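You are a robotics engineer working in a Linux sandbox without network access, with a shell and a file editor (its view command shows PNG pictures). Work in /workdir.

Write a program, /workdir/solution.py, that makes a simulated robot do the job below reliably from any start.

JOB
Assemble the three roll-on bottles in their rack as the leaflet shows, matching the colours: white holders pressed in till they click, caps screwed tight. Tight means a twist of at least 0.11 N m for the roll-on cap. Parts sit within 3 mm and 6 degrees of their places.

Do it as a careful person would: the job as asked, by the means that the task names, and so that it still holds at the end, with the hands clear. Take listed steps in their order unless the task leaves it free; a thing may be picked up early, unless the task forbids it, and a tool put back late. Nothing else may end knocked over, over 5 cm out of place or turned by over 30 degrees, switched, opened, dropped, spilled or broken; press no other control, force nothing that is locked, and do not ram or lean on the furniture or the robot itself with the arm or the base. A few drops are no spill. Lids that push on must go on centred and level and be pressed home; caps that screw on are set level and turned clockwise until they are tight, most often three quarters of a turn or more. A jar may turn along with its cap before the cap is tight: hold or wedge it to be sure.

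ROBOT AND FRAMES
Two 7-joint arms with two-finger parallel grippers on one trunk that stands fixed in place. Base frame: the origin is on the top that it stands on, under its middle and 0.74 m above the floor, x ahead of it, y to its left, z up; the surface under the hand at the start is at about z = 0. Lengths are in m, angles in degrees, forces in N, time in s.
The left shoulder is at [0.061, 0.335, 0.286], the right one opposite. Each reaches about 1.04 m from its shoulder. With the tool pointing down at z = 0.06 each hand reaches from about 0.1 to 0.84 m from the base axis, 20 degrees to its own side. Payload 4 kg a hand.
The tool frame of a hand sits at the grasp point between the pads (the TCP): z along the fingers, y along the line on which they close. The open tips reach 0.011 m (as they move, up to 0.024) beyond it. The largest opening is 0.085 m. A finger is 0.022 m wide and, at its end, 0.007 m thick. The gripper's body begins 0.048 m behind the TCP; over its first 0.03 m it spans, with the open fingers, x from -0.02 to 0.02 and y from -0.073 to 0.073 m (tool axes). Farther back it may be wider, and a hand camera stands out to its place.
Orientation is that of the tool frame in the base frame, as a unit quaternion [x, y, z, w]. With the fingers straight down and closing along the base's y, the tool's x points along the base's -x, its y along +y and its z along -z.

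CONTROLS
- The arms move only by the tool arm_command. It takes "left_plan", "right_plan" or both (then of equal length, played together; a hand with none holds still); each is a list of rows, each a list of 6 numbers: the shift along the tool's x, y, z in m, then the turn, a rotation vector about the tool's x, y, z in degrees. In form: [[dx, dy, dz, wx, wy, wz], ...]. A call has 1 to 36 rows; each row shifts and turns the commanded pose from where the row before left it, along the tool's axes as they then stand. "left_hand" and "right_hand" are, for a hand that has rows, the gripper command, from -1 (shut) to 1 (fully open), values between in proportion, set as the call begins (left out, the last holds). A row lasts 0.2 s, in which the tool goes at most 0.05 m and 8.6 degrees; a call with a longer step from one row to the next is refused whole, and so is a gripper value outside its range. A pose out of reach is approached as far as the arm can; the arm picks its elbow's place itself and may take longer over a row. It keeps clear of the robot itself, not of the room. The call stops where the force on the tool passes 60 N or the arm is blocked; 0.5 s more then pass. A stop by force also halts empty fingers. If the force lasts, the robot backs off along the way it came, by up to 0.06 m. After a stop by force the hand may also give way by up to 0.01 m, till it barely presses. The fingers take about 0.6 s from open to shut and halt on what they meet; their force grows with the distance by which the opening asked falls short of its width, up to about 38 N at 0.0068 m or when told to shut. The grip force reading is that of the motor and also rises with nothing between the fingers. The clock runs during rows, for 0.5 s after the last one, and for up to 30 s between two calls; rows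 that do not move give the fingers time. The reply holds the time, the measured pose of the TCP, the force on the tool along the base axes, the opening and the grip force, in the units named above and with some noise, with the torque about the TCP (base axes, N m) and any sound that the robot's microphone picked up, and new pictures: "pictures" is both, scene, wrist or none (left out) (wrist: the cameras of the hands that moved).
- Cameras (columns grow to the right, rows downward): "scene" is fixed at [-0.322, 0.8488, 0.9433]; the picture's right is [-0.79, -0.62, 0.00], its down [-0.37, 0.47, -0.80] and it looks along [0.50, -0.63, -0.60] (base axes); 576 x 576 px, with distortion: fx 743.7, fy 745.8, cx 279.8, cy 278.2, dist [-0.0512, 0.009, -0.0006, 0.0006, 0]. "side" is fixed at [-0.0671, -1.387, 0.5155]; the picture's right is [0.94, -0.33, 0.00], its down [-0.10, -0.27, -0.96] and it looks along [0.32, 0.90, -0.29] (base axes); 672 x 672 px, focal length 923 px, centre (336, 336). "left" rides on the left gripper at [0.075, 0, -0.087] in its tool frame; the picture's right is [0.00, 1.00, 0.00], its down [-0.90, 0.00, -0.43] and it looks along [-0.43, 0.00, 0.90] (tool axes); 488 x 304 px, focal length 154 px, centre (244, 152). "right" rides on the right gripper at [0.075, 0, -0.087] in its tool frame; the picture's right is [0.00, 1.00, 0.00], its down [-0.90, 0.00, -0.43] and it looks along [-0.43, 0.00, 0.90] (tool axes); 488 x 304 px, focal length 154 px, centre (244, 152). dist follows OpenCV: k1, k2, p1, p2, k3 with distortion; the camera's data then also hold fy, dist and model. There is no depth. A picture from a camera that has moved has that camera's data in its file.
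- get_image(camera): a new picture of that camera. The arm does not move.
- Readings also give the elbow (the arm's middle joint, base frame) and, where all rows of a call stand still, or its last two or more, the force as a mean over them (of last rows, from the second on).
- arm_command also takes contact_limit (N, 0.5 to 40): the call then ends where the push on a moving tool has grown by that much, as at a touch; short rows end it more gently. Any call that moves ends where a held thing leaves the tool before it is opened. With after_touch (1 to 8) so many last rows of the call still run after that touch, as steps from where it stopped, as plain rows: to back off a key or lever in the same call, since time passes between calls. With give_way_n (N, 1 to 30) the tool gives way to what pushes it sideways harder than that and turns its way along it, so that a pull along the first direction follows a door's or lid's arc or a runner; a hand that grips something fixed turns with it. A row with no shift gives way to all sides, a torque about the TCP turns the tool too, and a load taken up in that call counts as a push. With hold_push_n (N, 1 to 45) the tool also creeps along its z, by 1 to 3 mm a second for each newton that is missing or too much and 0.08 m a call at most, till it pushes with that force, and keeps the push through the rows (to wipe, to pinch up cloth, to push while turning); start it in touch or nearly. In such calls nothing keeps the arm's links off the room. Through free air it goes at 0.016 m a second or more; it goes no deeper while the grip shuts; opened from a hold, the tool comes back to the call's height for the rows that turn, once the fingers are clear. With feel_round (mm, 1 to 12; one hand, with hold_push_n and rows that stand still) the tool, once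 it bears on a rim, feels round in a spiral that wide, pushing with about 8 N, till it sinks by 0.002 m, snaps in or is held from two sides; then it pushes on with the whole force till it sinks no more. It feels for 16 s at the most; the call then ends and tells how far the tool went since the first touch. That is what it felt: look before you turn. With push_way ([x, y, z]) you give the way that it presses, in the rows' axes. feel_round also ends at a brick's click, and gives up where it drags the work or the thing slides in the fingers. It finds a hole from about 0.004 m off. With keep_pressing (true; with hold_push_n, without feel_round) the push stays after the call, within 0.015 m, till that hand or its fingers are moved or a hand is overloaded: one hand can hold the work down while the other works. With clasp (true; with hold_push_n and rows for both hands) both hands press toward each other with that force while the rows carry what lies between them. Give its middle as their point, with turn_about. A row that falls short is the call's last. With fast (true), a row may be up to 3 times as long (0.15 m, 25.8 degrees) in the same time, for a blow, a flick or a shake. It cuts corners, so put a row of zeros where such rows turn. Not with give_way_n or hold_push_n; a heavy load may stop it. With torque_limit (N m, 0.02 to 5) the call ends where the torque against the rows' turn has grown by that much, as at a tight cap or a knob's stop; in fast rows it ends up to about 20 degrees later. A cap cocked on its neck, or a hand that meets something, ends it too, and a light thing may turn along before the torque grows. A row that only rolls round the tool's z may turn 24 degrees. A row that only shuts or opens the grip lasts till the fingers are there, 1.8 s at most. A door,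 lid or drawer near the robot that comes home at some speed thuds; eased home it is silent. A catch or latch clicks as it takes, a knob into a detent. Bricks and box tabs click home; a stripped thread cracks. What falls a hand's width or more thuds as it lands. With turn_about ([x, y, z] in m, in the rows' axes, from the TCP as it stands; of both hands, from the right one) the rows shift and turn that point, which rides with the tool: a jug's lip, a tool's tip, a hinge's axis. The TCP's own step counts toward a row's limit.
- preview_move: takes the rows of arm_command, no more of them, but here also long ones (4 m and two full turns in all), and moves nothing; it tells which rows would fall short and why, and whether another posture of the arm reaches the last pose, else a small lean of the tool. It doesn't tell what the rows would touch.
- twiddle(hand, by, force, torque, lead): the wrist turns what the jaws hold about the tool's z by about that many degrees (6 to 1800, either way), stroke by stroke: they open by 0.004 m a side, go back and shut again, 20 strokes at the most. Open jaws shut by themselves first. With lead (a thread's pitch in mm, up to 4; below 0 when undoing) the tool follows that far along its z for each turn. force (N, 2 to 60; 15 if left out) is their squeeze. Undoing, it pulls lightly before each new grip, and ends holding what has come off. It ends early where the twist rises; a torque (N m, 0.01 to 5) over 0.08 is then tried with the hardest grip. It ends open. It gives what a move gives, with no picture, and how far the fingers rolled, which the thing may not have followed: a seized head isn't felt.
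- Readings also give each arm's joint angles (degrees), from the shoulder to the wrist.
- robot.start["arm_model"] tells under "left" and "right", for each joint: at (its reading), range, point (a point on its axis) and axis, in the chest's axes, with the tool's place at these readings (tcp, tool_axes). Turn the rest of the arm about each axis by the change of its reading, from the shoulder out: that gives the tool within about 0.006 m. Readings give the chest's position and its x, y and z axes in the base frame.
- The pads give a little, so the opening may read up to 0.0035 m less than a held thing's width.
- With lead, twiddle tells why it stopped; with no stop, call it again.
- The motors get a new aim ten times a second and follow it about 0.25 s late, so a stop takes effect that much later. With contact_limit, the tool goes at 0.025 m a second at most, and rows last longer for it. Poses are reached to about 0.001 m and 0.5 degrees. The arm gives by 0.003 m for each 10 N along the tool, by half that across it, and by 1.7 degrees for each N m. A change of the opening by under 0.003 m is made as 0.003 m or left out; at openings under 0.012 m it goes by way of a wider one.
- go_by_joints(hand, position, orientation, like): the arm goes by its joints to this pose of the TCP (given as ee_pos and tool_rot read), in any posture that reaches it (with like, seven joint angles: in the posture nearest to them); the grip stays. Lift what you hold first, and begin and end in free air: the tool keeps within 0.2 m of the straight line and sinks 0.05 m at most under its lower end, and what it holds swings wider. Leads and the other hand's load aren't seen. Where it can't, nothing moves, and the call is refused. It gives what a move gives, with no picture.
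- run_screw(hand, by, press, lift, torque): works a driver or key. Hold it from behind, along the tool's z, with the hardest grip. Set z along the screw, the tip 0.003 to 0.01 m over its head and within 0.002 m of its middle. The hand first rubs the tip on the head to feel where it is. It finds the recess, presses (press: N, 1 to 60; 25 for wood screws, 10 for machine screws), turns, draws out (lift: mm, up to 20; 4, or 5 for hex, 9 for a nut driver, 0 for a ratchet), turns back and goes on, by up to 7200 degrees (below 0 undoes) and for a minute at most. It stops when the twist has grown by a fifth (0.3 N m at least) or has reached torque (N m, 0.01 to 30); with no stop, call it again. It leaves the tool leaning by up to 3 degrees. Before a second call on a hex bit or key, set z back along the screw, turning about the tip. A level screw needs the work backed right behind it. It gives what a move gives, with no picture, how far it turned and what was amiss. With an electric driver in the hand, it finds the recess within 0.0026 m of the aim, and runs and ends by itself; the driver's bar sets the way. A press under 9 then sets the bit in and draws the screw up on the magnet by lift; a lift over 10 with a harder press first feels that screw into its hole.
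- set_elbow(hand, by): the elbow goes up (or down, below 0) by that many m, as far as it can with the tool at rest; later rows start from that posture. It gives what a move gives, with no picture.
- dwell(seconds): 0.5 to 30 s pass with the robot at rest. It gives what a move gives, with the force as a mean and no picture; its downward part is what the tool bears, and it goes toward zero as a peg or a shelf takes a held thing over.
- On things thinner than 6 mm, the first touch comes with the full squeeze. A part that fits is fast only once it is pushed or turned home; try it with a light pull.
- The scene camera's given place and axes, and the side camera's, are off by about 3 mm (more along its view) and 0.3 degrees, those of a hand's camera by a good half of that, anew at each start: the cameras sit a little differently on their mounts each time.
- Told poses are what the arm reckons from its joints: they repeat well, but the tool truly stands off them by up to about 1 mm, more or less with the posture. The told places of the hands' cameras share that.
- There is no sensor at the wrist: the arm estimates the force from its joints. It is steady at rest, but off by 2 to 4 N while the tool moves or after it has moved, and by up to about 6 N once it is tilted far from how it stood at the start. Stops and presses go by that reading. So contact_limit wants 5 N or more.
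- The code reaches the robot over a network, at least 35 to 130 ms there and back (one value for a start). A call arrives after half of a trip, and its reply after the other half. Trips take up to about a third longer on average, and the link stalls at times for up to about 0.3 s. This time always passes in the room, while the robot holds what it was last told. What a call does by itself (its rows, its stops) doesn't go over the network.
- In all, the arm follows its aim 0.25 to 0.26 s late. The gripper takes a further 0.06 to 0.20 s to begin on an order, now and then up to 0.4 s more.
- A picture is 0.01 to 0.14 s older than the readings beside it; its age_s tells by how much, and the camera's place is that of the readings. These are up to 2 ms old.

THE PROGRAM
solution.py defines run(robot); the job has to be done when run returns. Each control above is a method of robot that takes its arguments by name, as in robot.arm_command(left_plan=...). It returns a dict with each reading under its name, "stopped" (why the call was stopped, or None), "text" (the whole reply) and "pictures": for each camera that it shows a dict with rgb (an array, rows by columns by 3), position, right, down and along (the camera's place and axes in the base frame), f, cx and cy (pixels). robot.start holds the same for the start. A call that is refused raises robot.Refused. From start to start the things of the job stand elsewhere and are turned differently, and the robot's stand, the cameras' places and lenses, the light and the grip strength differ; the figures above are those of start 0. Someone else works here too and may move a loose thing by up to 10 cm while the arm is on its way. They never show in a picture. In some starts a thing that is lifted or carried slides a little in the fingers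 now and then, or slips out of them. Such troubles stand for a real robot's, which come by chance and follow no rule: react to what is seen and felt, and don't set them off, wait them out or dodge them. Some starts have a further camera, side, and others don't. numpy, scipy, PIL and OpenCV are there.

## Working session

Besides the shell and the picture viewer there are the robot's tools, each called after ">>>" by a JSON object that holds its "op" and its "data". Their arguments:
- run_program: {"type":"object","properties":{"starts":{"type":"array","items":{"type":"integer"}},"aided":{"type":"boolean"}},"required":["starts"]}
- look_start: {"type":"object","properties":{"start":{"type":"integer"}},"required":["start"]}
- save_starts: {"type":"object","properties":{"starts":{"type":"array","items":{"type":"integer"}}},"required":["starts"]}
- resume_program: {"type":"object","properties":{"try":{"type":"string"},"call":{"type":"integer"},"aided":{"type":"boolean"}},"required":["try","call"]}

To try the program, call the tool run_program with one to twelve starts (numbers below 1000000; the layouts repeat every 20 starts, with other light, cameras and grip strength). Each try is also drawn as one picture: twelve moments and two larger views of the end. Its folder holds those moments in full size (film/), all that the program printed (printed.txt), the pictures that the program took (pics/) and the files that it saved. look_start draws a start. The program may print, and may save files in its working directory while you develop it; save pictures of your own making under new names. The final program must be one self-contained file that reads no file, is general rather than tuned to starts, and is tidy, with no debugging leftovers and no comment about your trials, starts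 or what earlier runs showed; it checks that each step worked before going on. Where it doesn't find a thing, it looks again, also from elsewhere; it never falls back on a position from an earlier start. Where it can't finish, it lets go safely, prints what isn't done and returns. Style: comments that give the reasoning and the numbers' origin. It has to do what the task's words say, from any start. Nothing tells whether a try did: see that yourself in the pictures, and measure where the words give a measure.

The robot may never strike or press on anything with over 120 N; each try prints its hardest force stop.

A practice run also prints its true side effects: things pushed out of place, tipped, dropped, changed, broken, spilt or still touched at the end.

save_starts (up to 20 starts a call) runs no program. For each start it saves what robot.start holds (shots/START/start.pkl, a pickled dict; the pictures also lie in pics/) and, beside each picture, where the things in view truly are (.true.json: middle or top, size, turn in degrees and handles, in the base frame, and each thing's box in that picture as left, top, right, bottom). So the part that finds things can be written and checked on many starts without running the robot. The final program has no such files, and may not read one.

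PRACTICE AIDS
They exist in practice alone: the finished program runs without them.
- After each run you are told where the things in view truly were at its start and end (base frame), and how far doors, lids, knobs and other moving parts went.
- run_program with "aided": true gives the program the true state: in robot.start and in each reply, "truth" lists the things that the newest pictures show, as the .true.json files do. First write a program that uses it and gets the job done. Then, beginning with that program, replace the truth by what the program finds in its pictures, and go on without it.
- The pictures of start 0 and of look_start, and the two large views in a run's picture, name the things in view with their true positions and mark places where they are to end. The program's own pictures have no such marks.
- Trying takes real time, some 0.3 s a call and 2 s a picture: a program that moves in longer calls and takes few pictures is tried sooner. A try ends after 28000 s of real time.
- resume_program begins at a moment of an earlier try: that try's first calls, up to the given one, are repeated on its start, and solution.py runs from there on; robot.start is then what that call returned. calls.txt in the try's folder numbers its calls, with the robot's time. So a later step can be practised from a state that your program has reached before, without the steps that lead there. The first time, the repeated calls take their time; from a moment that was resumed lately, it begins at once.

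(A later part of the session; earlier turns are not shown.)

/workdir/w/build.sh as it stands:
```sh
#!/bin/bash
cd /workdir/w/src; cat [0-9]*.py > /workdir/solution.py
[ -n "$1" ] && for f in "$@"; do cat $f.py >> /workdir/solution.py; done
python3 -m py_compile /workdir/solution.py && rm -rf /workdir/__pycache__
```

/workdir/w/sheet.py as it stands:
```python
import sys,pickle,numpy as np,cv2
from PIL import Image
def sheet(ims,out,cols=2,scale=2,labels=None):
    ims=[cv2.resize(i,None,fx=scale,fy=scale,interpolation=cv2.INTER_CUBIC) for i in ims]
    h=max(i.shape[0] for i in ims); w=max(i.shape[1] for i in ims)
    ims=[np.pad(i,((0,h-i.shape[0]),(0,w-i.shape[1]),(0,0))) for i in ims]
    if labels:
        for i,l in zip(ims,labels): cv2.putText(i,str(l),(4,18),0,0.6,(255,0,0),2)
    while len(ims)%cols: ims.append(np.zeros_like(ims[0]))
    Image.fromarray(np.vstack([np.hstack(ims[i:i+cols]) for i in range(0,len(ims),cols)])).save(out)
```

```bash
cd /workdir/w; cat src/3_arm.py src/4_job.py
```

```text
# ---------------------------------------------------------------------------------- moving

WRIST = 0.31  # from the TCP back to the wrist joint, as in the arm model
NEAREST, FARTHEST = 0.26, 0.71  # the wrist's distance from the shoulder that the elbow allows
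MOST_TWIST = 145  # of the last joint's 175, the rest being kept for the elbow's swing
OPEN = 0.085


def tool_rot(heading, lean=0.0):
    """Fingers down, camera on the side `heading`, the wrist leant to that side by `lean`."""
    return turned(heading + 180) * Rot.from_euler("y", 180 - lean, degrees=True)


def heading_of(rot):
    return bearing(rot.apply([0, 1, 0])) + 90


class Arm:
    """One arm with its gripper and camera."""

    def __init__(self, robot, side):
        self.robot, self.side = robot, side
        self.sign = 1 if side == "left" else -1
        self.shoulder = np.array([0.06, 0.33 * self.sign, 0.286])
        self.mount = upright(0, 0, 0)
        self.reply = robot.start
        self.aim = self.pose  # rows start from the commanded pose, which the robot doesn't tell

    def reading(self, name):
        return self.reply[f"{self.side}_{name}"]

    @property
    def pose(self):
        return Pose(np.array(self.reading("ee_pos"), float), Rot.from_quat(self.reading("tool_rot")))

    @property
    def opening(self):
        return self.reading("gripper_width")

    def wrist(self, pose):
        return pose([0, 0, -WRIST]) - self.shoulder

    def twist(self, pose):
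        """About the last joint's angle: it is 0 with the camera turned away from the shoulder."""
        return wrap(heading_of(pose.rot) - bearing(self.wrist(pose)))

    def reaches(self, pose):
        return NEAREST <= np.linalg.norm(self.wrist(pose)) <= FARTHEST and abs(self.twist(pose)) <= MOST_TWIST

    def outward(self, point):
        return bearing(point - self.shoulder)

    def within_reach(self, pose):
        """The pose, raised out of the zone round the shoulder that the wrist can't enter."""
        wrist = self.wrist(pose)
        lacking = NEAREST ** 2 - wrist[:2] @ wrist[:2]
        return pose.shifted(UP * max(np.sqrt(lacking) - wrist[2], 0)) if lacking > 0 else pose

    def take(self, reply):
        """Note the reply of a call that may have ended anywhere."""
        self.reply = reply
        self.aim = self.pose
        return reply

    def follow(self, poses, opening=None, rest=0, **options):
        """One row to each pose and `rest` rows standing still; gives why it stopped, or None."""
        rows, last = [], self.aim
        for pose in poses:
            step = last.inv() * pose
            rows.append([float(v) for v in (*step.pos, *step.rot.as_rotvec(degrees=True))])
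            last = pose
        rows += [[0.0] * 6] * rest
        if opening is not None:
            options[f"{self.side}_hand"] = float(np.clip(2 * opening / OPEN - 1, -1, 1))
        for first in range(0, len(rows), 36):
            self.take(self.robot.arm_command(**{f"{self.side}_plan": rows[first:first + 36]}, **options))
            if self.reply["stopped"]:
                return self.reply["stopped"]
        # The tool scatters by some 0.4 mm round the commanded pose; a larger gap means that
        # the command itself has changed.
        gap = last.inv() * self.pose
        if np.linalg.norm(gap.pos) < 0.0015 and gap.rot.magnitude() < np.radians(1):
            self.aim = nudged(last, 0.5 * np.r_[gap.pos, gap.rot.as_rotvec(degrees=True)])
        return None

    def line(self, goal, step=0.04):
        """Poses along the straight way to a near goal."""
        shift, turn = goal.pos - self.aim.pos, (self.aim.rot.inv() * goal.rot).as_rotvec()
        count = int(max(np.linalg.norm(shift) / step, np.degrees(np.linalg.norm(turn)) / 8)) + 1
        return [Pose(self.aim.pos + shift * share, self.aim.rot * Rot.from_rotvec(turn * share))
                for share in np.arange(1, count + 1) / count]

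    def move(self, goal, step=0.04, **options):
        return self.follow(self.line(goal, step), **options)

    def travel(self, goal, height, **options):
        """Up to `height`, across and down, turning the way that the last joint has room for."""
        start = self.aim
        top = [pose.shifted(UP * max(height - pose.pos[2], 0)) for pose in (start, goal)]
        if np.linalg.norm((goal.pos - start.pos)[:2]) < 0.002 and (start.inv() * goal).rot.magnitude() < 0.05:
            return self.move(goal, **options)
        swing = wrap(bearing(self.wrist(goal)) - bearing(self.wrist(start)))
        joint = -self.sign * self.reading("joint angles")[6]
        turn = self.twist(goal) - (joint + wrap(self.twist(start) - joint)) + swing
        tilt = ((turned(turn) * start.rot).inv() * goal.rot).as_rotvec()
        way = [start]
        way += [self.within_reach(Pose(top[0].pos + (top[1].pos - top[0].pos) * share,
                                       turned(turn * share) * start.rot * Rot.from_rotvec(tilt * share)))
                for share in np.linspace(0, 1, 25)]
        stopped = self.follow(spaced(way + [goal]), **options)
        if not stopped:
            self.lift_elbow()
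        return stopped

    def lift_elbow(self):
        """Turns of the tool swing the elbow aside bit by bit, which ends at joint limits."""
        aside = towards(bearing(self.wrist(self.pose)) + 90) @ (self.reading("elbow") - self.shoulder)
        if abs(aside) > 0.1:
            self.take(self.robot.set_elbow(hand=self.side, by=0.3))

    def turn(self, angle, step, **options):
        """Roll about the tool's z, clockwise from above, by `step` a row."""
        count = int(abs(angle) / step) + 1
        return self.follow([nudged(self.aim, np.r_[np.zeros(5), angle * k / count])
                            for k in range(1, count + 1)], **options)

    def rise(self, by, **options):
        return self.move(self.aim.shifted(UP * by), **options)

    def grip(self, opening):
        self.follow([], opening=opening, rest=4)

    def look(self):
        picture = self.robot.get_image(camera=self.side)["pictures"][self.side]
        return View(picture, self.pose, self.opening, self.mount)

    @property
    def home(self):
        """Over the arm's own tray, and higher than the leaflet (0.265 m)."""
        return Pose(np.array([0.33, 0.33 * self.sign, 0.33]), tool_rot(-45 * self.sign))

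    def go_home(self):
        self.travel(self.home, 0.15, opening=OPEN, rest=1)

    def unfold(self):
        """Home with the elbow up, the posture in which the joints reach both tray and rack."""
        raised = self.aim.shifted(UP * max(self.home.pos[2] + 0.03 - self.aim.pos[2], 0))
        self.move(raised, opening=OPEN)
        goal = self.home.shifted(UP * 0.03)
        self.take(self.robot.go_by_joints(hand=self.side, position=goal.pos.tolist(),
                                          orientation=goal.rot.as_quat().tolist(),
                                          like=[0, 0, 0, 100, 0, 80, 45]))


def spaced(way, step=0.035, turn=8.0):
    """Poses along a way, as far apart as a row may be, and at its corners."""
    fine = [way[0]]
    for first, second in zip(way, way[1:]):
        shift, spin = second.pos - first.pos, (first.rot.inv() * second.rot).as_rotvec(degrees=True)
        count = int(np.ceil(4 * max(np.linalg.norm(shift) / step, np.linalg.norm(spin) / turn) - 1e-6))
        fine += [Pose(first.pos + shift * k / count, first.rot * Rot.from_rotvec(spin * k / count, degrees=True))
                 for k in range(1, count + 1)]
    poses = [fine[0]]
    for before, here, after in zip(fine, fine[1:], fine[2:]):
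        gap = poses[-1].inv() * after
        coming, going = here.pos - before.pos, after.pos - here.pos
        corner = coming @ going < 0.7 * np.linalg.norm(coming) * np.linalg.norm(going)
        if corner or np.linalg.norm(gap.pos) > step or np.degrees(gap.rot.magnitude()) > turn:
            poses.append(here)
    return poses[1:] + [way[-1]]


# ---------------------------------------------------------------------------------- the job

# How far above a part's foot the finger tips take it: a bottle clear of the rack's top, a holder
# by the upper 9 mm of its cup, a ball 3 mm under its middle, a cap by its upper 22 mm.
GRIP = {"bottle": 0.035, "holder": 0.011, "ball": 0.0052, "cap": 0.014}
CLEAR = 0.118  # a capped bottle in the rack is 0.102 high
TOUCH = 7  # N; the force reading is off by up to 4 N in motion
LEANS = (0, 5, 8, 11, 14, 17, 20)

# Upright cylinders (x, y, radius, top) round the robot's own mast and the arms' feet.
ROBOT = [(0.0, 0.0, 0.075, 0.11), (-0.04, 0.0, 0.04, 0.5), (0.06, 0.33, 0.06, 0.4), (0.06, -0.33, 0.06, 0.4)]


def clearance(tool, opening, obstacles):
    """The least gap between the hand, as a few balls, and upright cylinders."""
    half = opening / 2
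    balls = np.array([[0.075, 0, -0.087, 0.03]] + [ball for side in (-1, 1) for ball in (
        [0, side * (half + 0.002), 0.015, 0.011], [0, side * (half + 0.01), -0.015, 0.015],
        [0, side * 0.05, -0.06, 0.025])])
    centres, cylinders = tool(balls[:, :3]), np.array(obstacles)
    beside = np.linalg.norm(centres[:, None, :2] - cylinders[:, :2], axis=2) - cylinders[:, 2]
    above = centres[:, 2:] - cylinders[:, 3]
    return (np.hypot(np.maximum(beside, 0), np.maximum(above, 0)) - balls[:, 3:]).min()


def hold_for(kind, lean):
    """An upright part's pose in the frame of a tool that takes it with this lean."""
    rot = tool_rot(0, lean).inv()
    # A leaning finger reaches lower with one corner: a ball goes near that, to spare its seat.
    aside = 0.006 if kind == "ball" and lean else 0.0
    dip = (0.011 - aside) * np.sin(np.radians(lean)) if kind == "ball" else 0.0
    return Pose(np.array([aside, 0, FINGER_TIP]) - rot.apply(UP * (GRIP[kind] + dip * 0.7)), rot)


def tool_for(held, foot, heading):
    """The tool's pose that stands the held part upright at `foot`."""
    return Pose(np.array(foot, float), turned(heading)) * held.inv()


class Job:
    def __init__(self, robot):
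        self.robot = robot
        self.left, self.right = Arm(robot, "left"), Arm(robot, "right")
        self.rack = None
        self.offsets = {colour: np.zeros(3) for colour in HUES}  # of the bottles in their pockets
        self.tops = dict.fromkeys(HUES, RACK_TOP)  # how high each pocket is built up
        self.survey = []  # the latest pictures of a tray
        self.taken = []  # where parts were picked up since then
        self.carried = None  # the part in the hand, with the tool's pose where it was picked up

    # -- the rack

    def seat(self, colour, z):
        """The point at height z on the axis of that colour's bottle."""
        return self.rack([PITCH * (list(HUES).index(colour) - 1), POCKET_Y, z] + self.offsets[colour])

    def find_rack(self, arm):
        """Look for the rack from above; gives the picture that showed it."""
        for x, y, heading in ((0.23, 0.04, 0), (0.23, -0.06, -30 * arm.sign), (0.33, 0.12, 0), (0.18, 0.04, 40)):
            arm.travel(Pose(np.array([x, y, 0.28]), tool_rot(heading)), 0.2, rest=1)
            view = arm.look()
            pose = spot_rack(view)
            if pose is not None:
                found = fit([view], pose, outlines("rack", None), [0.005, 0.005, 0, 0, 0, 4], cover=self.stacks(pose))
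                if found.share > 0.6:
                    self.rack = found.pose
                    return view
        raise Trouble("the rack is not to be seen")

    def calibrate(self, arm):
        """The camera sits up to 2 mm off its told place, and a pocket leaves 0.75 mm of play.

        Turned round the tool's axis, a wrong mount makes the rack seem to wander; the mount is
        the one for which it stands still.
        """
        for _ in range(3):
            views = [self.find_rack(arm)]
            for twist in (-120, -40, 40, 120):
                heading = arm.outward(self.rack.pos) + twist
                arm.travel(arm.within_reach(Pose(self.rack.pos + UP * 0.12, tool_rot(heading))), 0.12, rest=2)
                views.append(arm.look())
            found = fit(views, self.rack, outlines("rack", None), [0.005, 0.005, 0, 0, 0, 4],
                        mount_spread=[0.002] * 3 + [0.25] * 3)
            note("calibration", found.pose.pos, found.pose.yaw, found.share, found.mount.pos, found.mount.rot.as_rotvec(degrees=True))
            if found.share > 0.9:
                self.rack, arm.mount = found.pose, found.mount
                return
        raise Trouble(f"the {arm.side} camera's pictures of the rack don't agree")

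    def stacks(self, rack):
        """Cylinders round what stands in the pockets of a rack at that pose."""
        return [rack(cylinder(0.021, RACK_TOP, top) + [PITCH * (i - 1), POCKET_Y, 0])
                for i, top in enumerate(self.tops.values()) if top > RACK_TOP]

    def track_rack(self, view, held=None):
        """Correct the rack's pose from a close picture; false if it doesn't show the rack there."""
        cover = self.stacks(self.rack) + ([view.tool(held.pose(held.points))] if held else [])
        found = fit([view], self.rack, outlines("rack", None), [0.003, 0.003, 0, 0, 0, 1.5], cover=cover)
        note("rack", (found.pose.pos - self.rack.pos) * 1000, wrap(found.pose.yaw - self.rack.yaw), found.share, found.matched)
        good = found.share > 0.75 and found.matched > 80
        if good:
            self.rack = found.pose
        return good

    def look_over_rack(self, arm, held=None):
        """Measure the rack from straight above its patches, where nothing hides them."""
        for _ in range(3):
            rot = arm.aim.rot
            above = self.rack([0, PATCH_Y, 0.27]) + towards(heading_of(rot)) * 0.02
            pose = arm.within_reach(Pose(above - rot.apply([0.075, 0, -0.087]), rot))
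            arm.travel(pose, pose.pos[2], rest=2)
            view = arm.look()
            if self.track_rack(view, held):
                return view
            self.find_rack(arm)
        raise Trouble("the rack doesn't keep its place")

    def obstacles(self, but=None):
        return ROBOT + [(*self.seat(colour, 0)[:2], 0.02, top) for colour, top in self.tops.items() if colour != but]

    def seat_heading(self, arm, held, kind, colour):
        """The best way to turn the hand over a seat, and what it costs."""
        options = []
        # A bottle fits its pocket four ways.  The patches show best with the camera on their side.
        for turn in range(-180, 180, 90 if kind == "bottle" else 15):
            heading = self.rack.yaw - 90 + turn
            tool = tool_for(held, self.seat(colour, HOME[kind]), heading)
            if arm.reaches(tool):
                gap = clearance(tool, WIDTH[kind] + 0.012, self.obstacles(but=colour))
                options.append(((turn / 90) ** 2 + (arm.twist(tool) / 140) ** 4 + max(0.012 - gap, 0) * 800, heading))
        return min(options, default=(np.inf, None))

    # -- loose parts

    def survey_poses(self, arm):
        """Pairs of places to look from: over the arm's own tray, then further and further round."""
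        for x, y in ((0.35, 0.36), (0.33, 0.1), (0.4, 0.55), (0.33, -0.15)):
            yield [Pose(np.array([x, (y + aside) * arm.sign, 0.27]), tool_rot(0)) for aside in (0.05, -0.05)]

    def loose(self, view, kind, colour):
        """The parts of that sort that a picture shows away from the rack."""
        return [thing for thing in spot(view, kind, colour)
                if (abs(self.rack.inv()(thing.middle)[:2]) > np.array(RACK_SIZE) / 2).any()]

    def best_in_survey(self, kind, colour):
        """Only a real part, not a drawing on the leaflet, is at one place in both pictures."""
        found = []
        for view, other in zip(self.survey, self.survey[::-1]):
            hulls = blobs(other, kind, colour)
            found += [replace(thing, score=min(thing.score, agreement(other, hulls, thing)))
                      for thing in self.loose(view, kind, colour)]
        note("survey", [(thing.pose.pos.round(3).tolist(), round(thing.score, 2)) for thing in found if thing.score > 0.4])
        found = [thing for thing in found if all(np.linalg.norm(thing.middle - gone) > 0.02 for gone in self.taken)]
        return max((thing for thing in found if thing.score > 0.5), key=lambda thing: thing.score, default=None)

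    def find(self, arm, kind, colour):
        thing = self.best_in_survey(kind, colour)
        for pair in self.survey_poses(arm):
            if thing is not None:
                break
            self.survey, self.taken = [], []
            for pose in pair:
                arm.travel(pose, CLEAR + FINGER_TIP, opening=OPEN, rest=1)
                self.survey.append(arm.look())
            thing = self.best_in_survey(kind, colour)
        if thing is None:
            raise Trouble(f"no {colour} {kind} is to be seen")
        return thing

    def plan_grip(self, arm, thing, colour, others):
        """The hold and heading that reach both the part and its seat, with the least lean."""
        kind, options = thing.kind, []
        for lean in LEANS:
            held = hold_for(kind, lean)
            carried = held if kind != "ball" else hold_for(kind, 0)
            at_seat = self.seat_heading(arm, carried, kind, colour)[0]
            for turn in range(0, 360, 90 if kind == "bottle" else 10):
                tool = tool_for(held, thing.pose.pos, thing.pose.yaw + turn)
                if arm.reaches(tool):
                    gap = clearance(tool, WIDTH[kind] + 0.018, self.obstacles() + others)
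                    # The leaflet stands behind the trays, so the camera had better not.
                    ahead = max(tool([0.075, 0, -0.087])[0] - 0.42, 0)
                    cost = lean + at_seat + (arm.twist(tool) / 100) ** 2 + max(0.012 - gap, 0) * 800 + 30 * ahead
                    options.append((cost, lean, thing.pose.yaw + turn))
        cost, lean, heading = min(options, default=(np.inf, None, None))
        if cost == np.inf:
            raise Trouble(f"the {thing} is out of reach")
        return hold_for(kind, lean), heading

    def pick(self, arm, kind, colour):
        """Take a part; gives it with its pose in the tool's frame."""
        shade = "white" if kind == "holder" else colour
        thing = self.find(arm, kind, shade)
        top = TRAY_FLOOR + HEIGHT[kind]
        for _ in range(4):
            held, heading = self.plan_grip(arm, thing, colour, [])
            tool = tool_for(held, thing.pose.pos, heading)
            arm.travel(tool.shifted(UP * (top + 0.025 - TRAY_FLOOR - GRIP[kind])), CLEAR + FINGER_TIP,
                       opening=WIDTH[kind] + 0.018, rest=2)
            view = arm.look()
            seen = [refine([view], candidate) for candidate in self.loose(view, kind, shade)[:5]]
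            note("close", [(t.pose.pos.round(4).tolist(), round(t.pose.yaw, 1), round(t.score, 2)) for t in seen])
            seen = [candidate for candidate in seen if candidate.score > 0.55]
            if not seen:
                self.survey = []
                raise Trouble(f"the {thing} is not where it was")
            expected, thing = thing, min(seen, key=lambda t: np.linalg.norm(t.middle - thing.middle))
            skew = wrap(thing.pose.yaw - heading, 90) if kind == "bottle" else 0
            if np.linalg.norm(thing.middle - expected.middle) < 0.008 and abs(skew) < 10:
                break
        else:
            raise Trouble(f"the {thing} doesn't keep its place")
        tool = tool_for(held, thing.pose.pos, heading + skew)
        arm.move(tool.shifted(UP * (top + 0.006 - TRAY_FLOOR - GRIP[kind])))
        if arm.move(tool, contact_limit=TOUCH) and arm.pose.pos[2] > tool.pos[2] + 0.002:
            arm.rise(0.05)
            raise Trouble(f"the fingers met something on the way to the {thing}")
        arm.grip(WIDTH[kind] - 0.008)
        if abs(arm.opening - WIDTH[kind]) > 0.004:
            arm.grip(WIDTH[kind] + 0.018)
            arm.rise(0.05)
            raise Trouble(f"the fingers missed the {thing}")
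        # The fingers centre the part between them; the rest is as the tool really stood.
        held = Pose(arm.pose.inv()(thing.pose.pos) * [1, 0, 1], held.rot)
        if kind == "ball":
            level = hold_for(kind, 0).rot
            held = Pose(held(UP * HEIGHT[kind] / 2) - level.apply(UP * HEIGHT[kind] / 2), level)
        part = Thing(kind, shade, held)
        self.taken.append(thing.middle)
        self.carried = part, tool
        self.in_hand(arm.look(), part)
        return part

    def in_hand(self, view, part):
        """The held part's pose in the tool's frame, as a picture shows it."""
        pivot = part.pose.inv()([0, 0, FINGER_TIP - 0.005])
        spread = [0.003, 0.0005, 0.003, 0, 0 if part.kind == "ball" else 4, 0]
        found = fit([view], view.tool * part.pose, outlines(part.kind, part.colour), spread, pivot)
        pose, share = found.pose, found.share
        change = part.pose.inv() * view.tool.inv() * pose
        note("in hand", change.pos * 1000, change.rot.as_rotvec(degrees=True)[1].round(1), round(share, 2))
        return replace(part, pose=view.tool.inv() * pose, score=share)

    # -- putting parts in

    def check_grip(self, arm, part):
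        if arm.opening < WIDTH[part.kind] - 0.005:
            raise Trouble(f"the {part} slipped out of the fingers")

    def bring(self, arm, part, colour):
        """Carry a part to just over its seat; gives the tool's pose for a height of its foot."""
        hover, measured = self.tops[colour] + 0.015, None
        for _ in range(4):
            heading = self.seat_heading(arm, part.pose, part.kind, colour)[1]
            if heading is None:
                raise Trouble(f"the seat of the {part} is out of reach")
            tool = tool_for(part.pose, self.seat(colour, hover), heading)
            arm.travel(tool, CLEAR + tool.pos[2] - hover, rest=2)
            self.check_grip(arm, part)
            view, turn = arm.look(), heading - self.rack.yaw
            self.in_hand(view, part)
            if self.track_rack(view, part) or measured is self.rack:
                return lambda z: tool_for(part.pose, self.seat(colour, z), self.rack.yaw + turn)
            self.look_over_rack(arm, part)
            measured = self.rack
        raise Trouble("the rack doesn't keep its place")

    def lower(self, arm, part, tool_at, start, end):
        """Line up with the foot at `start`, then go down to a touch; gives the foot's height."""
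        # Moves of under 1 mm are not made, so each correction goes with a step down.
        for above in (0.006, 0.003, 0, 0.003, 0):
            goal = tool_at(start + above)
            arm.move(goal, rest=1)
            if not above and np.linalg.norm((arm.pose.pos - goal.pos)[:2]) < 0.0005:
                break
        note("lined up", (arm.pose.pos - tool_at(start).pos) * 1000)
        arm.move(tool_at(end), contact_limit=TOUCH)
        self.check_grip(arm, part)
        foot = (arm.pose * part.pose).pos[2]
        note("foot", foot, (arm.pose.pos - tool_at(foot).pos) * 1000)
        return foot

    def put_back(self, arm):
        """Stand whatever is still in the hand where it came from."""
        if self.carried is not None:
            part, tool = self.carried
            if arm.opening > WIDTH[part.kind] - 0.005:
                arm.travel(tool.shifted(UP * 0.02), CLEAR + tool.pos[2])
                arm.move(tool.shifted(UP * -0.003), contact_limit=TOUCH)
            self.let_go(arm, part, 0.05)

    def let_go(self, arm, part, by):
        arm.grip(WIDTH[part.kind] + 0.012)
        self.carried = None
        arm.rise(by, rest=2)

    def inspect(self, view, kind, colour):
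        """Fit a part at its seat; gives how much of its outline is there."""
        self.tops[colour] = HOME[kind] + HEIGHT[kind]
        self.track_rack(view)
        pose = Pose(self.seat(colour, HOME[kind]), self.rack.rot)
        shape = outlines(kind, "white" if kind == "holder" else colour, seated=True)
        found = fit([view], pose, shape, [0.001, 0.001, 0, 0, 0, 1.5 if kind == "bottle" else 0], reaches=(3, 2, 2))
        seen, share = found.pose, found.share
        note("inspect", kind, (pose.inv() * seen).pos * 1000, share)
        return share

    def put_bottle(self, arm, part, colour):
        tool_at = self.bring(arm, part, colour)
        foot = self.lower(arm, part, tool_at, RACK_TOP + 0.003, HOME["bottle"] - 0.004)
        if foot > HOME["bottle"] + 0.004:
            arm.follow([], rest=3, hold_push_n=10, feel_round=4)
            note("felt", (arm.pose * part.pose).pos - self.seat(colour, 0))
        self.let_go(arm, part, 0.06)
        self.inspect(arm.look(), "bottle", colour)

    def put_holder(self, arm, part, colour):
        tool_at = self.bring(arm, part, colour)
        self.lower(arm, part, tool_at, self.tops[colour] + 0.003, HOME["holder"] - 0.002)
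        for force in (15, 28, 40):
            arm.follow([], rest=8, hold_push_n=force, push_way=arm.pose.rot.inv().apply(-UP).tolist())
            note("pressed", force, (arm.pose * part.pose).pos - self.seat(colour, 0))
            if "snap" in arm.reply["text"]:
                break
        self.let_go(arm, part, 0.03)
        self.inspect(arm.look(), "holder", colour)

    def put_ball(self, arm, part, colour):
        tool_at = self.bring(arm, part, colour)
        rest = self.tops[colour] + 0.001 - (part.pose.pos[2] - FINGER_TIP)
        self.lower(arm, part, tool_at, self.tops[colour] + 0.003, rest)
        self.let_go(arm, part, 0.025)
        self.inspect(arm.look(), "ball", colour)

    def put_cap(self, arm, part, colour):
        tool_at = self.bring(arm, part, colour)
        self.lower(arm, part, tool_at, 0.094, HOME["cap"] - 0.002)
        total = 0
        for stroke in range(10):
            room = min(arm.twist(arm.aim) + 100, 200)
            before = heading_of(arm.pose.rot)
            stopped = None
            while room > 10 and not stopped:
                stopped = arm.turn(min(room, 200), 7, hold_push_n=4, torque_limit=0.3)
                room = 0
            total += (before - heading_of(arm.pose.rot)) % 360
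            if stopped:
                arm.follow([], rest=4)
            loaded = arm.reading("torque")[2]
            arm.grip(WIDTH["cap"] + 0.011)
            note("stroke", total, loaded, arm.reading("torque")[2], (arm.pose * part.pose).pos - self.seat(colour, 0))
            if stopped and loaded - arm.reading("torque")[2] > 0.2:
                break
            if not stopped:
                arm.turn(arm.twist(arm.aim) - 100, 20)
            arm.grip(0)
        self.carried = None
        arm.rise(0.05, rest=2)
        self.inspect(arm.look(), "cap", colour)

    def assemble(self, arm, kind, put):
        for colour in HUES:
            for _ in range(4):
                note("=====", kind, colour)
                try:
                    put(arm, self.pick(arm, kind, colour), colour)
                    self.tops[colour] = HOME[kind] + HEIGHT[kind]
                    break
                except Trouble as trouble:
                    print(f"Trying again: {trouble}.")
                    self.survey = []
                    arm.look()
                    self.put_back(arm)
            else:
                raise Trouble(f"the {colour} bottle's {kind} is not in place")

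    def do(self):
        self.right.unfold()
        self.left.unfold()
        self.calibrate(self.right)
        self.right.go_home()
        self.calibrate(self.left)
        self.assemble(self.left, "bottle", self.put_bottle)
        self.assemble(self.left, "holder", self.put_holder)
        self.left.go_home()
        self.survey = []
        self.assemble(self.right, "ball", self.put_ball)
        self.assemble(self.right, "cap", self.put_cap)
        self.right.go_home()


def run(robot):
    try:
        Job(robot).do()
    except Trouble as trouble:
        print(f"Not done: {trouble}.")
```

```bash
cd /workdir/w; cat src/dev.py src/exp.py lib.py; ls /workdir /workdir/runs; nproc; free -g
```

```text
# ---- development logging
import pickle, re
np.set_printoptions(precision=4, suppress=True, linewidth=200)
_N = [0]
_look = Arm.look
def _logged_look(self):
    reply = self.robot.get_image(camera=self.side)
    picture = reply["pictures"][self.side]
    _truth(self, reply)
    _N[0] += 1
    with open("views.pkl", "ab") as f:
        pickle.dump((_N[0], self.side, picture, self.pose.pos, self.pose.rot.as_quat(), self.opening,
                     self.mount.pos, self.mount.rot.as_quat()), f)
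    print(f"    [view {_N[0]} {self.side}]")
    return View(picture, self.pose, self.opening, self.mount)
Arm.look = _logged_look
_take = Arm.take
_C = [0]
def _logged_take(self, reply):
    _take(self, reply)
    extra = [l for l in reply["text"].split("\n") if not re.match(r"(left_|right_|chest|t:|left joints allow|right joints allow|truth)", l)]
    p = self.pose
    print(f"      {reply['t']:.1f} {self.side[0]} {p.pos*1000} h{heading_of(p.rot):.1f} l{180-p.tilt:.1f} w{self.opening*1000:.1f} g{self.reading('grip_force')} F{self.reading('force')} T{self.reading('torque')[2]} q{np.round(self.reading('joint angles')).astype(int)}", " | ".join(extra))
    return reply
Arm.take = _logged_take
def note(*a): print("  #", *a)
import time as _time
_run = run
def run(robot):
    t0 = _time.time()
    try: _run(robot)
    finally: print("real", round(_time.time() - t0), "cpu", round(_time.process_time()))

_last = {}
def _truth(arm, reply):
    """aided runs only: log what truly is in the hand, and tilted things"""
    T = reply.get("truth") or []
    with open("truth.pkl", "ab") as f: pickle.dump((_N[0] + 1, T), f)
    for t in T:
        local = arm.pose.inv()(t["centre"])
        if np.linalg.norm(local - [0, 0, 0.02]) < 0.02 or t["tilt"] > 3 and "ball" != t["name"][-4:]:
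            print("  @", t["name"], t["centre"], "tool", (local * 1000).round(1), "tilt", t["tilt"], "yaw", t["yaw"])
def run(robot):
    R = Arm(robot, "right")
    def turn(a, step=15, **k):
        n = int(np.ceil(abs(a) / step))
        return R.follow([nudged(R.aim, np.array([0, 0, 0, 0, 0, a * i / n])) for i in range(1, n + 1)], **k)
    R.grip(0.042); turn(-220, 22); R.grip(0)
    out = []
    for i in range(44):
        R.follow([nudged(R.aim, np.array([0, 0, 0, 0, 0, 5]))], rest=3)
        out.append(R.reading("torque")[2])
        if "heard" in R.reply["text"]: break
    R.grip(0.042); R.move(R.aim.shifted(UP * 0.04)); R.look()
    print(out)
import sys,pickle,glob,numpy as np,cv2,types
from sheet import sheet
src=''.join(open(f).read() for f in sorted(glob.glob('/workdir/w/src/[0-9]*.py')))
exec(compile(src,'sol','exec'),globals())
np.set_printoptions(precision=4,suppress=True,linewidth=200)
def rundir(n): return (glob.glob(f'/workdir/runs/{int(n):03d}_*') if isinstance(n,int) else glob.glob('/workdir/runs/%03d_start%d'%tuple(n)))[0]
def load(n):
    out={}
    with open(rundir(n)+'/views.pkl','rb') as f:
        while True:
            try: k,side,pic,p,q,w,mp,mq=pickle.load(f)
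            except EOFError: break
            out[k]=(side,pic,Pose(p,Rot.from_quat(q)),w,Pose(mp,Rot.from_quat(mq)))
    return out
def view(D,k):
    v=View(*D[k][1:]); v.raw=D[k][1]['rgb']; v.side=D[k][0]; return v
def show(n,ks,crop=(90,240,164,324),cols=4,scale=2.6,out='/workdir/w/z.png'):
    D=load(n); sheet([D[k][1]['rgb'][crop[0]:crop[1],crop[2]:crop[3]] for k in ks],out,cols,scale,ks)
def overlay(v,items,crop=None,s=4):
    im=cv2.resize(v.raw,None,fx=s,fy=s,interpolation=cv2.INTER_CUBIC)
    for pose,shape in items:
        for o in shape:
            P,_=outline_samples(v,pose,o.pieces)
            for p in v.project(pose(P)) if len(P) else []: cv2.circle(im,tuple(np.int32((p+.5)*s)),1,(255,255,0),-1)
    return im if crop is None else im[crop[0]*s:crop[1]*s,crop[2]*s:crop[3]*s]
def note(*a): print('  #',*a)
/workdir:
pics
runs
shots
solution.py
start0
w

/workdir/runs:
002_start0
003_start0
004_start0
005_start0
006_start0
007_start0
008_start0
009_start0
010_start1
010_start7
2
               total        used        free      shared  buff/cache   available
Mem:               3           0           3           0           0           3
Swap:              0           0           0
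```

```bash
cd /workdir/w; ./build.sh dev
```

```text
(no output)
```

>>> {"op": "run_program", "data": {"starts": [1,7], "aided": true}}

```text
start 1: the program crashed; ended at 235 s after 143 calls; force stops 0; side effects: none; picture: runs/011_start1/film.png
truly, at the start (base frame, m): capping rack middle [0.14, -0.039, 0.015], turned 69.0 degrees; roll-on bottle middle [0.422, 0.405, 0.04], turned -96.0 degrees; roller ball middle [0.244, -0.375, 0.013], turned -87.0 degrees; roll-on bottle middle [0.415, 0.333, 0.04], turned -96.0 degrees; roller ball middle [0.237, -0.231, 0.013], turned -87.0 degrees; roll-on bottle middle [0.43, 0.477, 0.04], turned -96.0 degrees; roller ball middle [0.24, -0.303, 0.013], turned -87.0 degrees; ball holder middle [0.311, 0.489, 0.015], turned -96.0 degrees; roll-on cap middle [0.356, -0.225, 0.023], turned -87.0 degrees; ball holder middle [0.303, 0.418, 0.015], turned -96.0 degrees; roll-on cap middle [0.36, -0.296, 0.023], turned -87.0 degrees; ball holder middle [0.295, 0.346, 0.015], turned -96.0 degrees; roll-on cap middle [0.364, -0.368, 0.023], turned -87.0 degrees; roll-on leaflet middle [0.56, -0.33, 0.133], turned -90.0 degrees; second roll-on tray middle [0.3, -0.3, 0.006], turned -87.0 degrees; first roll-on tray middle [0.363, 0.411, 0.006], turned -96.0 degrees
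truly, at the end (base frame, m): capping rack middle [0.14, -0.039, 0.015], turned 69.0 degrees; roll-on bottle middle [0.109, -0.098, 0.045], turned 159.0 degrees; roller ball middle [0.244, -0.375, 0.013], turned -87.0 degrees; roll-on bottle middle [0.132, -0.036, 0.045], turned 159.0 degrees; roller ball middle [0.237, -0.231, 0.013], turned -87.0 degrees; roll-on bottle middle [0.157, 0.026, 0.045], turned 69.0 degrees; roller ball middle [0.24, -0.303, 0.013], turned -87.0 degrees; ball holder middle [0.157, 0.026, 0.081], turned -147.0 degrees; roll-on cap middle [0.356, -0.225, 0.023], turned -87.0 degrees; ball holder middle [0.132, -0.036, 0.081], turned -137.0 degrees; roll-on cap middle [0.36, -0.296, 0.023], turned -87.0 degrees; ball holder middle [0.109, -0.098, 0.081], turned -117.0 degrees; roll-on cap middle [0.364, -0.368, 0.023], turned -87.0 degrees; first roll-on tray middle [0.363, 0.411, 0.006], turned -96.0 degrees; roll-on leaflet middle [0.56, -0.33, 0.133], turned -90.0 degrees; yellow t-shirt middle [0.06, -0.636, 0.035], its own corners (two of the hem, then the upper outer ends) [[0.055, -0.717, 0.002], [0.037, -0.641, 0.001], [0.158, -0.62, 0.001], [-0.013, -0.697, 0.003]], the middle of its top edge [0.112, -0.544, 0.002], 17% lying open
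 25.2 106.1] h-21.0 l0.4 w34.8 g0.1 F[0.1, -0.2, 0.5] T-0.05 q[ 54  23 -23 126  16  34 -67] 
      220.1 l [157.1  25.3 130.4] h-21.0 l0.3 w34.8 g0.0 F[1.3, -0.1, -1.1] T0.05 q[ 52  20 -25 124  13  39 -65] 
    [view 36 left]
  # rack [-0.0549 -0.194   0.    ] 0.0005193732434918275 1.0 255
  # inspect holder [ 0.0672 -0.9856  0.    ] 0.9705882352941176
      223.6 l [328.8 332.1 329.9] h-44.9 l0.3 w85.2 g0.1 F[1.2, -1.1, -1.1] T0.04 q[  9  -6   9 107   1  78  44] 
  # ===== ball pink
  # survey []
      225.5 r [ 349.6 -410.6  270.4] h-0.0 l0.3 w85.2 g0.1 F[-0.2, 0.5, -0.9] T0.06 q[ -3   2  13 112  -1  66  17] 
    [view 37 right]
      226.9 r [ 349.7 -309.4  270.2] h-0.0 l0.3 w85.2 g0.1 F[-0.1, -0.6, -1.0] T0.09 q[  7   0   3 114   0  66  -4] 
    [view 38 right]
  # survey [([0.246, -0.376, 0.005], 0.49), ([0.247, -0.375, 0.005], 0.49)]
      228.8 r [ 329.9 -149.7  269.2] h0.0 l0.2 w85.2 g0.0 F[-0.8, 0.3, -0.8] T0.03 q[ 23   6 -11 108   1  66 -35] 
    [view 39 right]
      230.3 r [330.  -50.1 270.3] h0.0 l0.1 w85.2 g0.0 F[-0.7, 1.0, 0.0] T-0.01 q[ 33  14 -16  98   4  69 -50] 
    [view 40 right]
  # survey [([0.246, -0.374, 0.005], 0.41)]
      234.9 r [ 400.4 -601.3  270. ] h-0.1 l0.2 w85.2 g0.0 F[-0.1, 0.6, -0.4] T-0.08 q[-26  19  18  90  -6  71  45] 
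real 302 cpu 7
Traceback (most recent call last):
  File "solution.py", line 1071, in run
    try: _run(robot)
         ~~~~^^^^^^^
  File "solution.py", line 1036, in run
    Job(robot).do()
    ~~~~~~~~~~~~~^^
  File "solution.py", line 1029, in do
    self.assemble(self.right, "ball", self.put_ball)
    ~~~~~~~~~~~~~^^^^^^^^^^^^^^^^^^^^^^^^^^^^^^^^^^^
  File "solution.py", line 1008, in assemble
    put(arm, self.pick(arm, kind, colour), colour)
             ~~~~~~~~~^^^^^^^^^^^^^^^^^^^
  File "solution.py", line 835, in pick
    thing = self.find(arm, kind, shade)
  File "solution.py", line 806, in find
    self.survey.append(arm.look())
                       ~~~~~~~~^^
  File "solution.py", line 1049, in _logged_look
    _truth(self, reply)
    ~~~~~~^^^^^^^^^^^^^
  File "solution.py", line 1081, in _truth
    if np.linalg.norm(local - [0, 0, 0.02]) < 0.02 or t["tilt"] > 3 and "ball" != t["name"][-4:]:
                                                      ~^^^^^^^^
KeyError: 'tilt'

start 7: the program crashed; ended at 241 s after 150 calls; force stops 0; side effects: none; picture: runs/011_start7/film.png
truly, at the start (base frame, m): capping rack middle [0.212, 0.196, 0.015], turned -149.0 degrees; roll-on bottle middle [0.415, 0.454, 0.04], turned -87.0 degrees; roller ball middle [0.245, -0.31, 0.013], turned -90.0 degrees; roll-on bottle middle [0.419, 0.382, 0.04], turned -87.0 degrees; roller ball middle [0.245, -0.166, 0.013], turned -90.0 degrees; roll-on bottle middle [0.411, 0.526, 0.04], turned -87.0 degrees; roller ball middle [0.245, -0.238, 0.013], turned -90.0 degrees; ball holder middle [0.291, 0.52, 0.015], turned -87.0 degrees; roll-on cap middle [0.365, -0.166, 0.023], turned -90.0 degrees; ball holder middle [0.295, 0.448, 0.015], turned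 -87.0 degrees; roll-on cap middle [0.365, -0.238, 0.023], turned -90.0 degrees; ball holder middle [0.299, 0.376, 0.015], turned -87.0 degrees; roll-on cap middle [0.365, -0.31, 0.023], turned -90.0 degrees; first roll-on tray middle [0.355, 0.451, 0.006], turned -87.0 degrees; second roll-on tray middle [0.305, -0.238, 0.006], turned -90.0 degrees; roll-on leaflet middle [0.57, -0.308, 0.133], turned -90.0 degrees
truly, at the end (base frame, m): capping rack middle [0.212, 0.196, 0.015], turned -149.0 degrees; roll-on bottle middle [0.272, 0.222, 0.045], turned -149.0 degrees; roller ball middle [0.245, -0.31, 0.013], turned -90.0 degrees; roll-on bottle middle [0.216, 0.188, 0.045], turned -149.0 degrees; roller ball middle [0.245, -0.166, 0.013], turned -90.0 degrees; roll-on bottle middle [0.159, 0.154, 0.045], turned 121.0 degrees; roller ball middle [0.245, -0.238, 0.013], turned -90.0 degrees; ball holder middle [0.159, 0.154, 0.081], turned 144.0 degrees; roll-on cap middle [0.365, -0.166, 0.023], turned -90.0 degrees; ball holder middle [0.272, 0.222, 0.081], turned -41.0 degrees; roll-on cap middle [0.365, -0.238, 0.023], turned -90.0 degrees; ball holder middle [0.216, 0.188, 0.082], turned -81.0 degrees; roll-on cap middle [0.365, -0.31, 0.023], turned -90.0 degrees; second roll-on tray middle [0.305, -0.238, 0.006], turned -90.0 degrees; roll-on leaflet middle [0.57, -0.308, 0.133], turned -90.0 degrees; yellow t-shirt middle [0.06, -0.586, 0.035], its own corners (two of the hem, then the upper outer ends) [[0.055, -0.667, 0.002], [0.037, -0.591, 0.001], [0.158, -0.57, 0.001], [-0.013, -0.647, 0.003]], the middle of its top edge [0.112, -0.494, 0.002], 17% lying open
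asked; the commanded pose now lies on the row's line, as far along as the tool got
  # foot 0.07740084803712781 [ 0.141  -0.1598 -0.0036]
      225.4 l [159.3 151.6 112.6] h-89.1 l4.9 w22.7 g33.5 F[0.6, 1.2, 15.2] T0.16 q[ 30  15 -40 140  21  35   2] 
  # pressed 15 [ 0.0003 -0.0006  0.0773]
      227.6 l [159.  152.4 105.2] h-89.0 l5.2 w22.7 g33.6 F[2.0, 5.7, 26.3] T0.14 q[ 32  17 -39 141  23  33   0] heard: snap
  # pressed 28 [-0.      0.0004  0.0699]
      230.3 l [159.  152.4 105.3] h-89.0 l5.2 w34.7 g0.1 F[2.0, 0.9, 1.7] T0.1 q[ 32  17 -39 141  23  33   0] 
      231.5 l [158.7 151.8 127.9] h-88.9 l4.7 w34.7 g0.2 F[2.3, -0.3, -1.3] T0.04 q[ 26  12 -43 139  16  38   7] 
    [view 44 left]
  # rack [0. 0. 0.] 0.0 0.0 0
  # inspect holder [0.9189 0.3973 0.    ] 0.8296296296296296
      234.8 l [329.9 329.8 330.4] h-45.0 l0.3 w85.1 g0.0 F[-0.9, -0.4, -0.9] T-0.05 q[-11  -5 -10 107  -1  78  46] 
  # ===== ball pink
  # survey []
      236.8 r [ 349.5 -410.7  270.3] h-0.3 l0.3 w85.1 g0.0 F[-0.8, 0.1, 0.5] T-0.05 q[  6   1  22 112  -1  66  16] 
    [view 45 right]
      238.3 r [ 349.  -309.2  270.3] h0.3 l0.2 w85.1 g0.1 F[0.1, -1.1, -1.6] T-0.03 q[ 16   0  12 114   0  66  -4] 
    [view 46 right]
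  # survey [([0.249, -0.312, 0.005], 0.53), ([0.249, -0.31, 0.005], 0.52)]
      241.0 r [ 248.8 -312.3   71. ] h10.2 l14.0 w33.6 g0.1 F[-0.3, 1.4, 0.5] T0.04 q[ 13  24   8 139  -4  32   9] 
real 321 cpu 7
Traceback (most recent call last):
  File "solution.py", line 1071, in run
    try: _run(robot)
         ~~~~^^^^^^^
  File "solution.py", line 1036, in run
    Job(robot).do()
    ~~~~~~~~~~~~~^^
  File "solution.py", line 1029, in do
    self.assemble(self.right, "ball", self.put_ball)
    ~~~~~~~~~~~~~^^^^^^^^^^^^^^^^^^^^^^^^^^^^^^^^^^^
  File "solution.py", line 1008, in assemble
    put(arm, self.pick(arm, kind, colour), colour)
             ~~~~~~~~~^^^^^^^^^^^^^^^^^^^
  File "solution.py", line 842, in pick
    view = arm.look()
  File "solution.py", line 1049, in _logged_look
    _truth(self, reply)
    ~~~~~~^^^^^^^^^^^^^
  File "solution.py", line 1081, in _truth
    if np.linalg.norm(local - [0, 0, 0.02]) < 0.02 or t["tilt"] > 3 and "ball" != t["name"][-4:]:
                                                      ~^^^^^^^^
KeyError: 'tilt'
```

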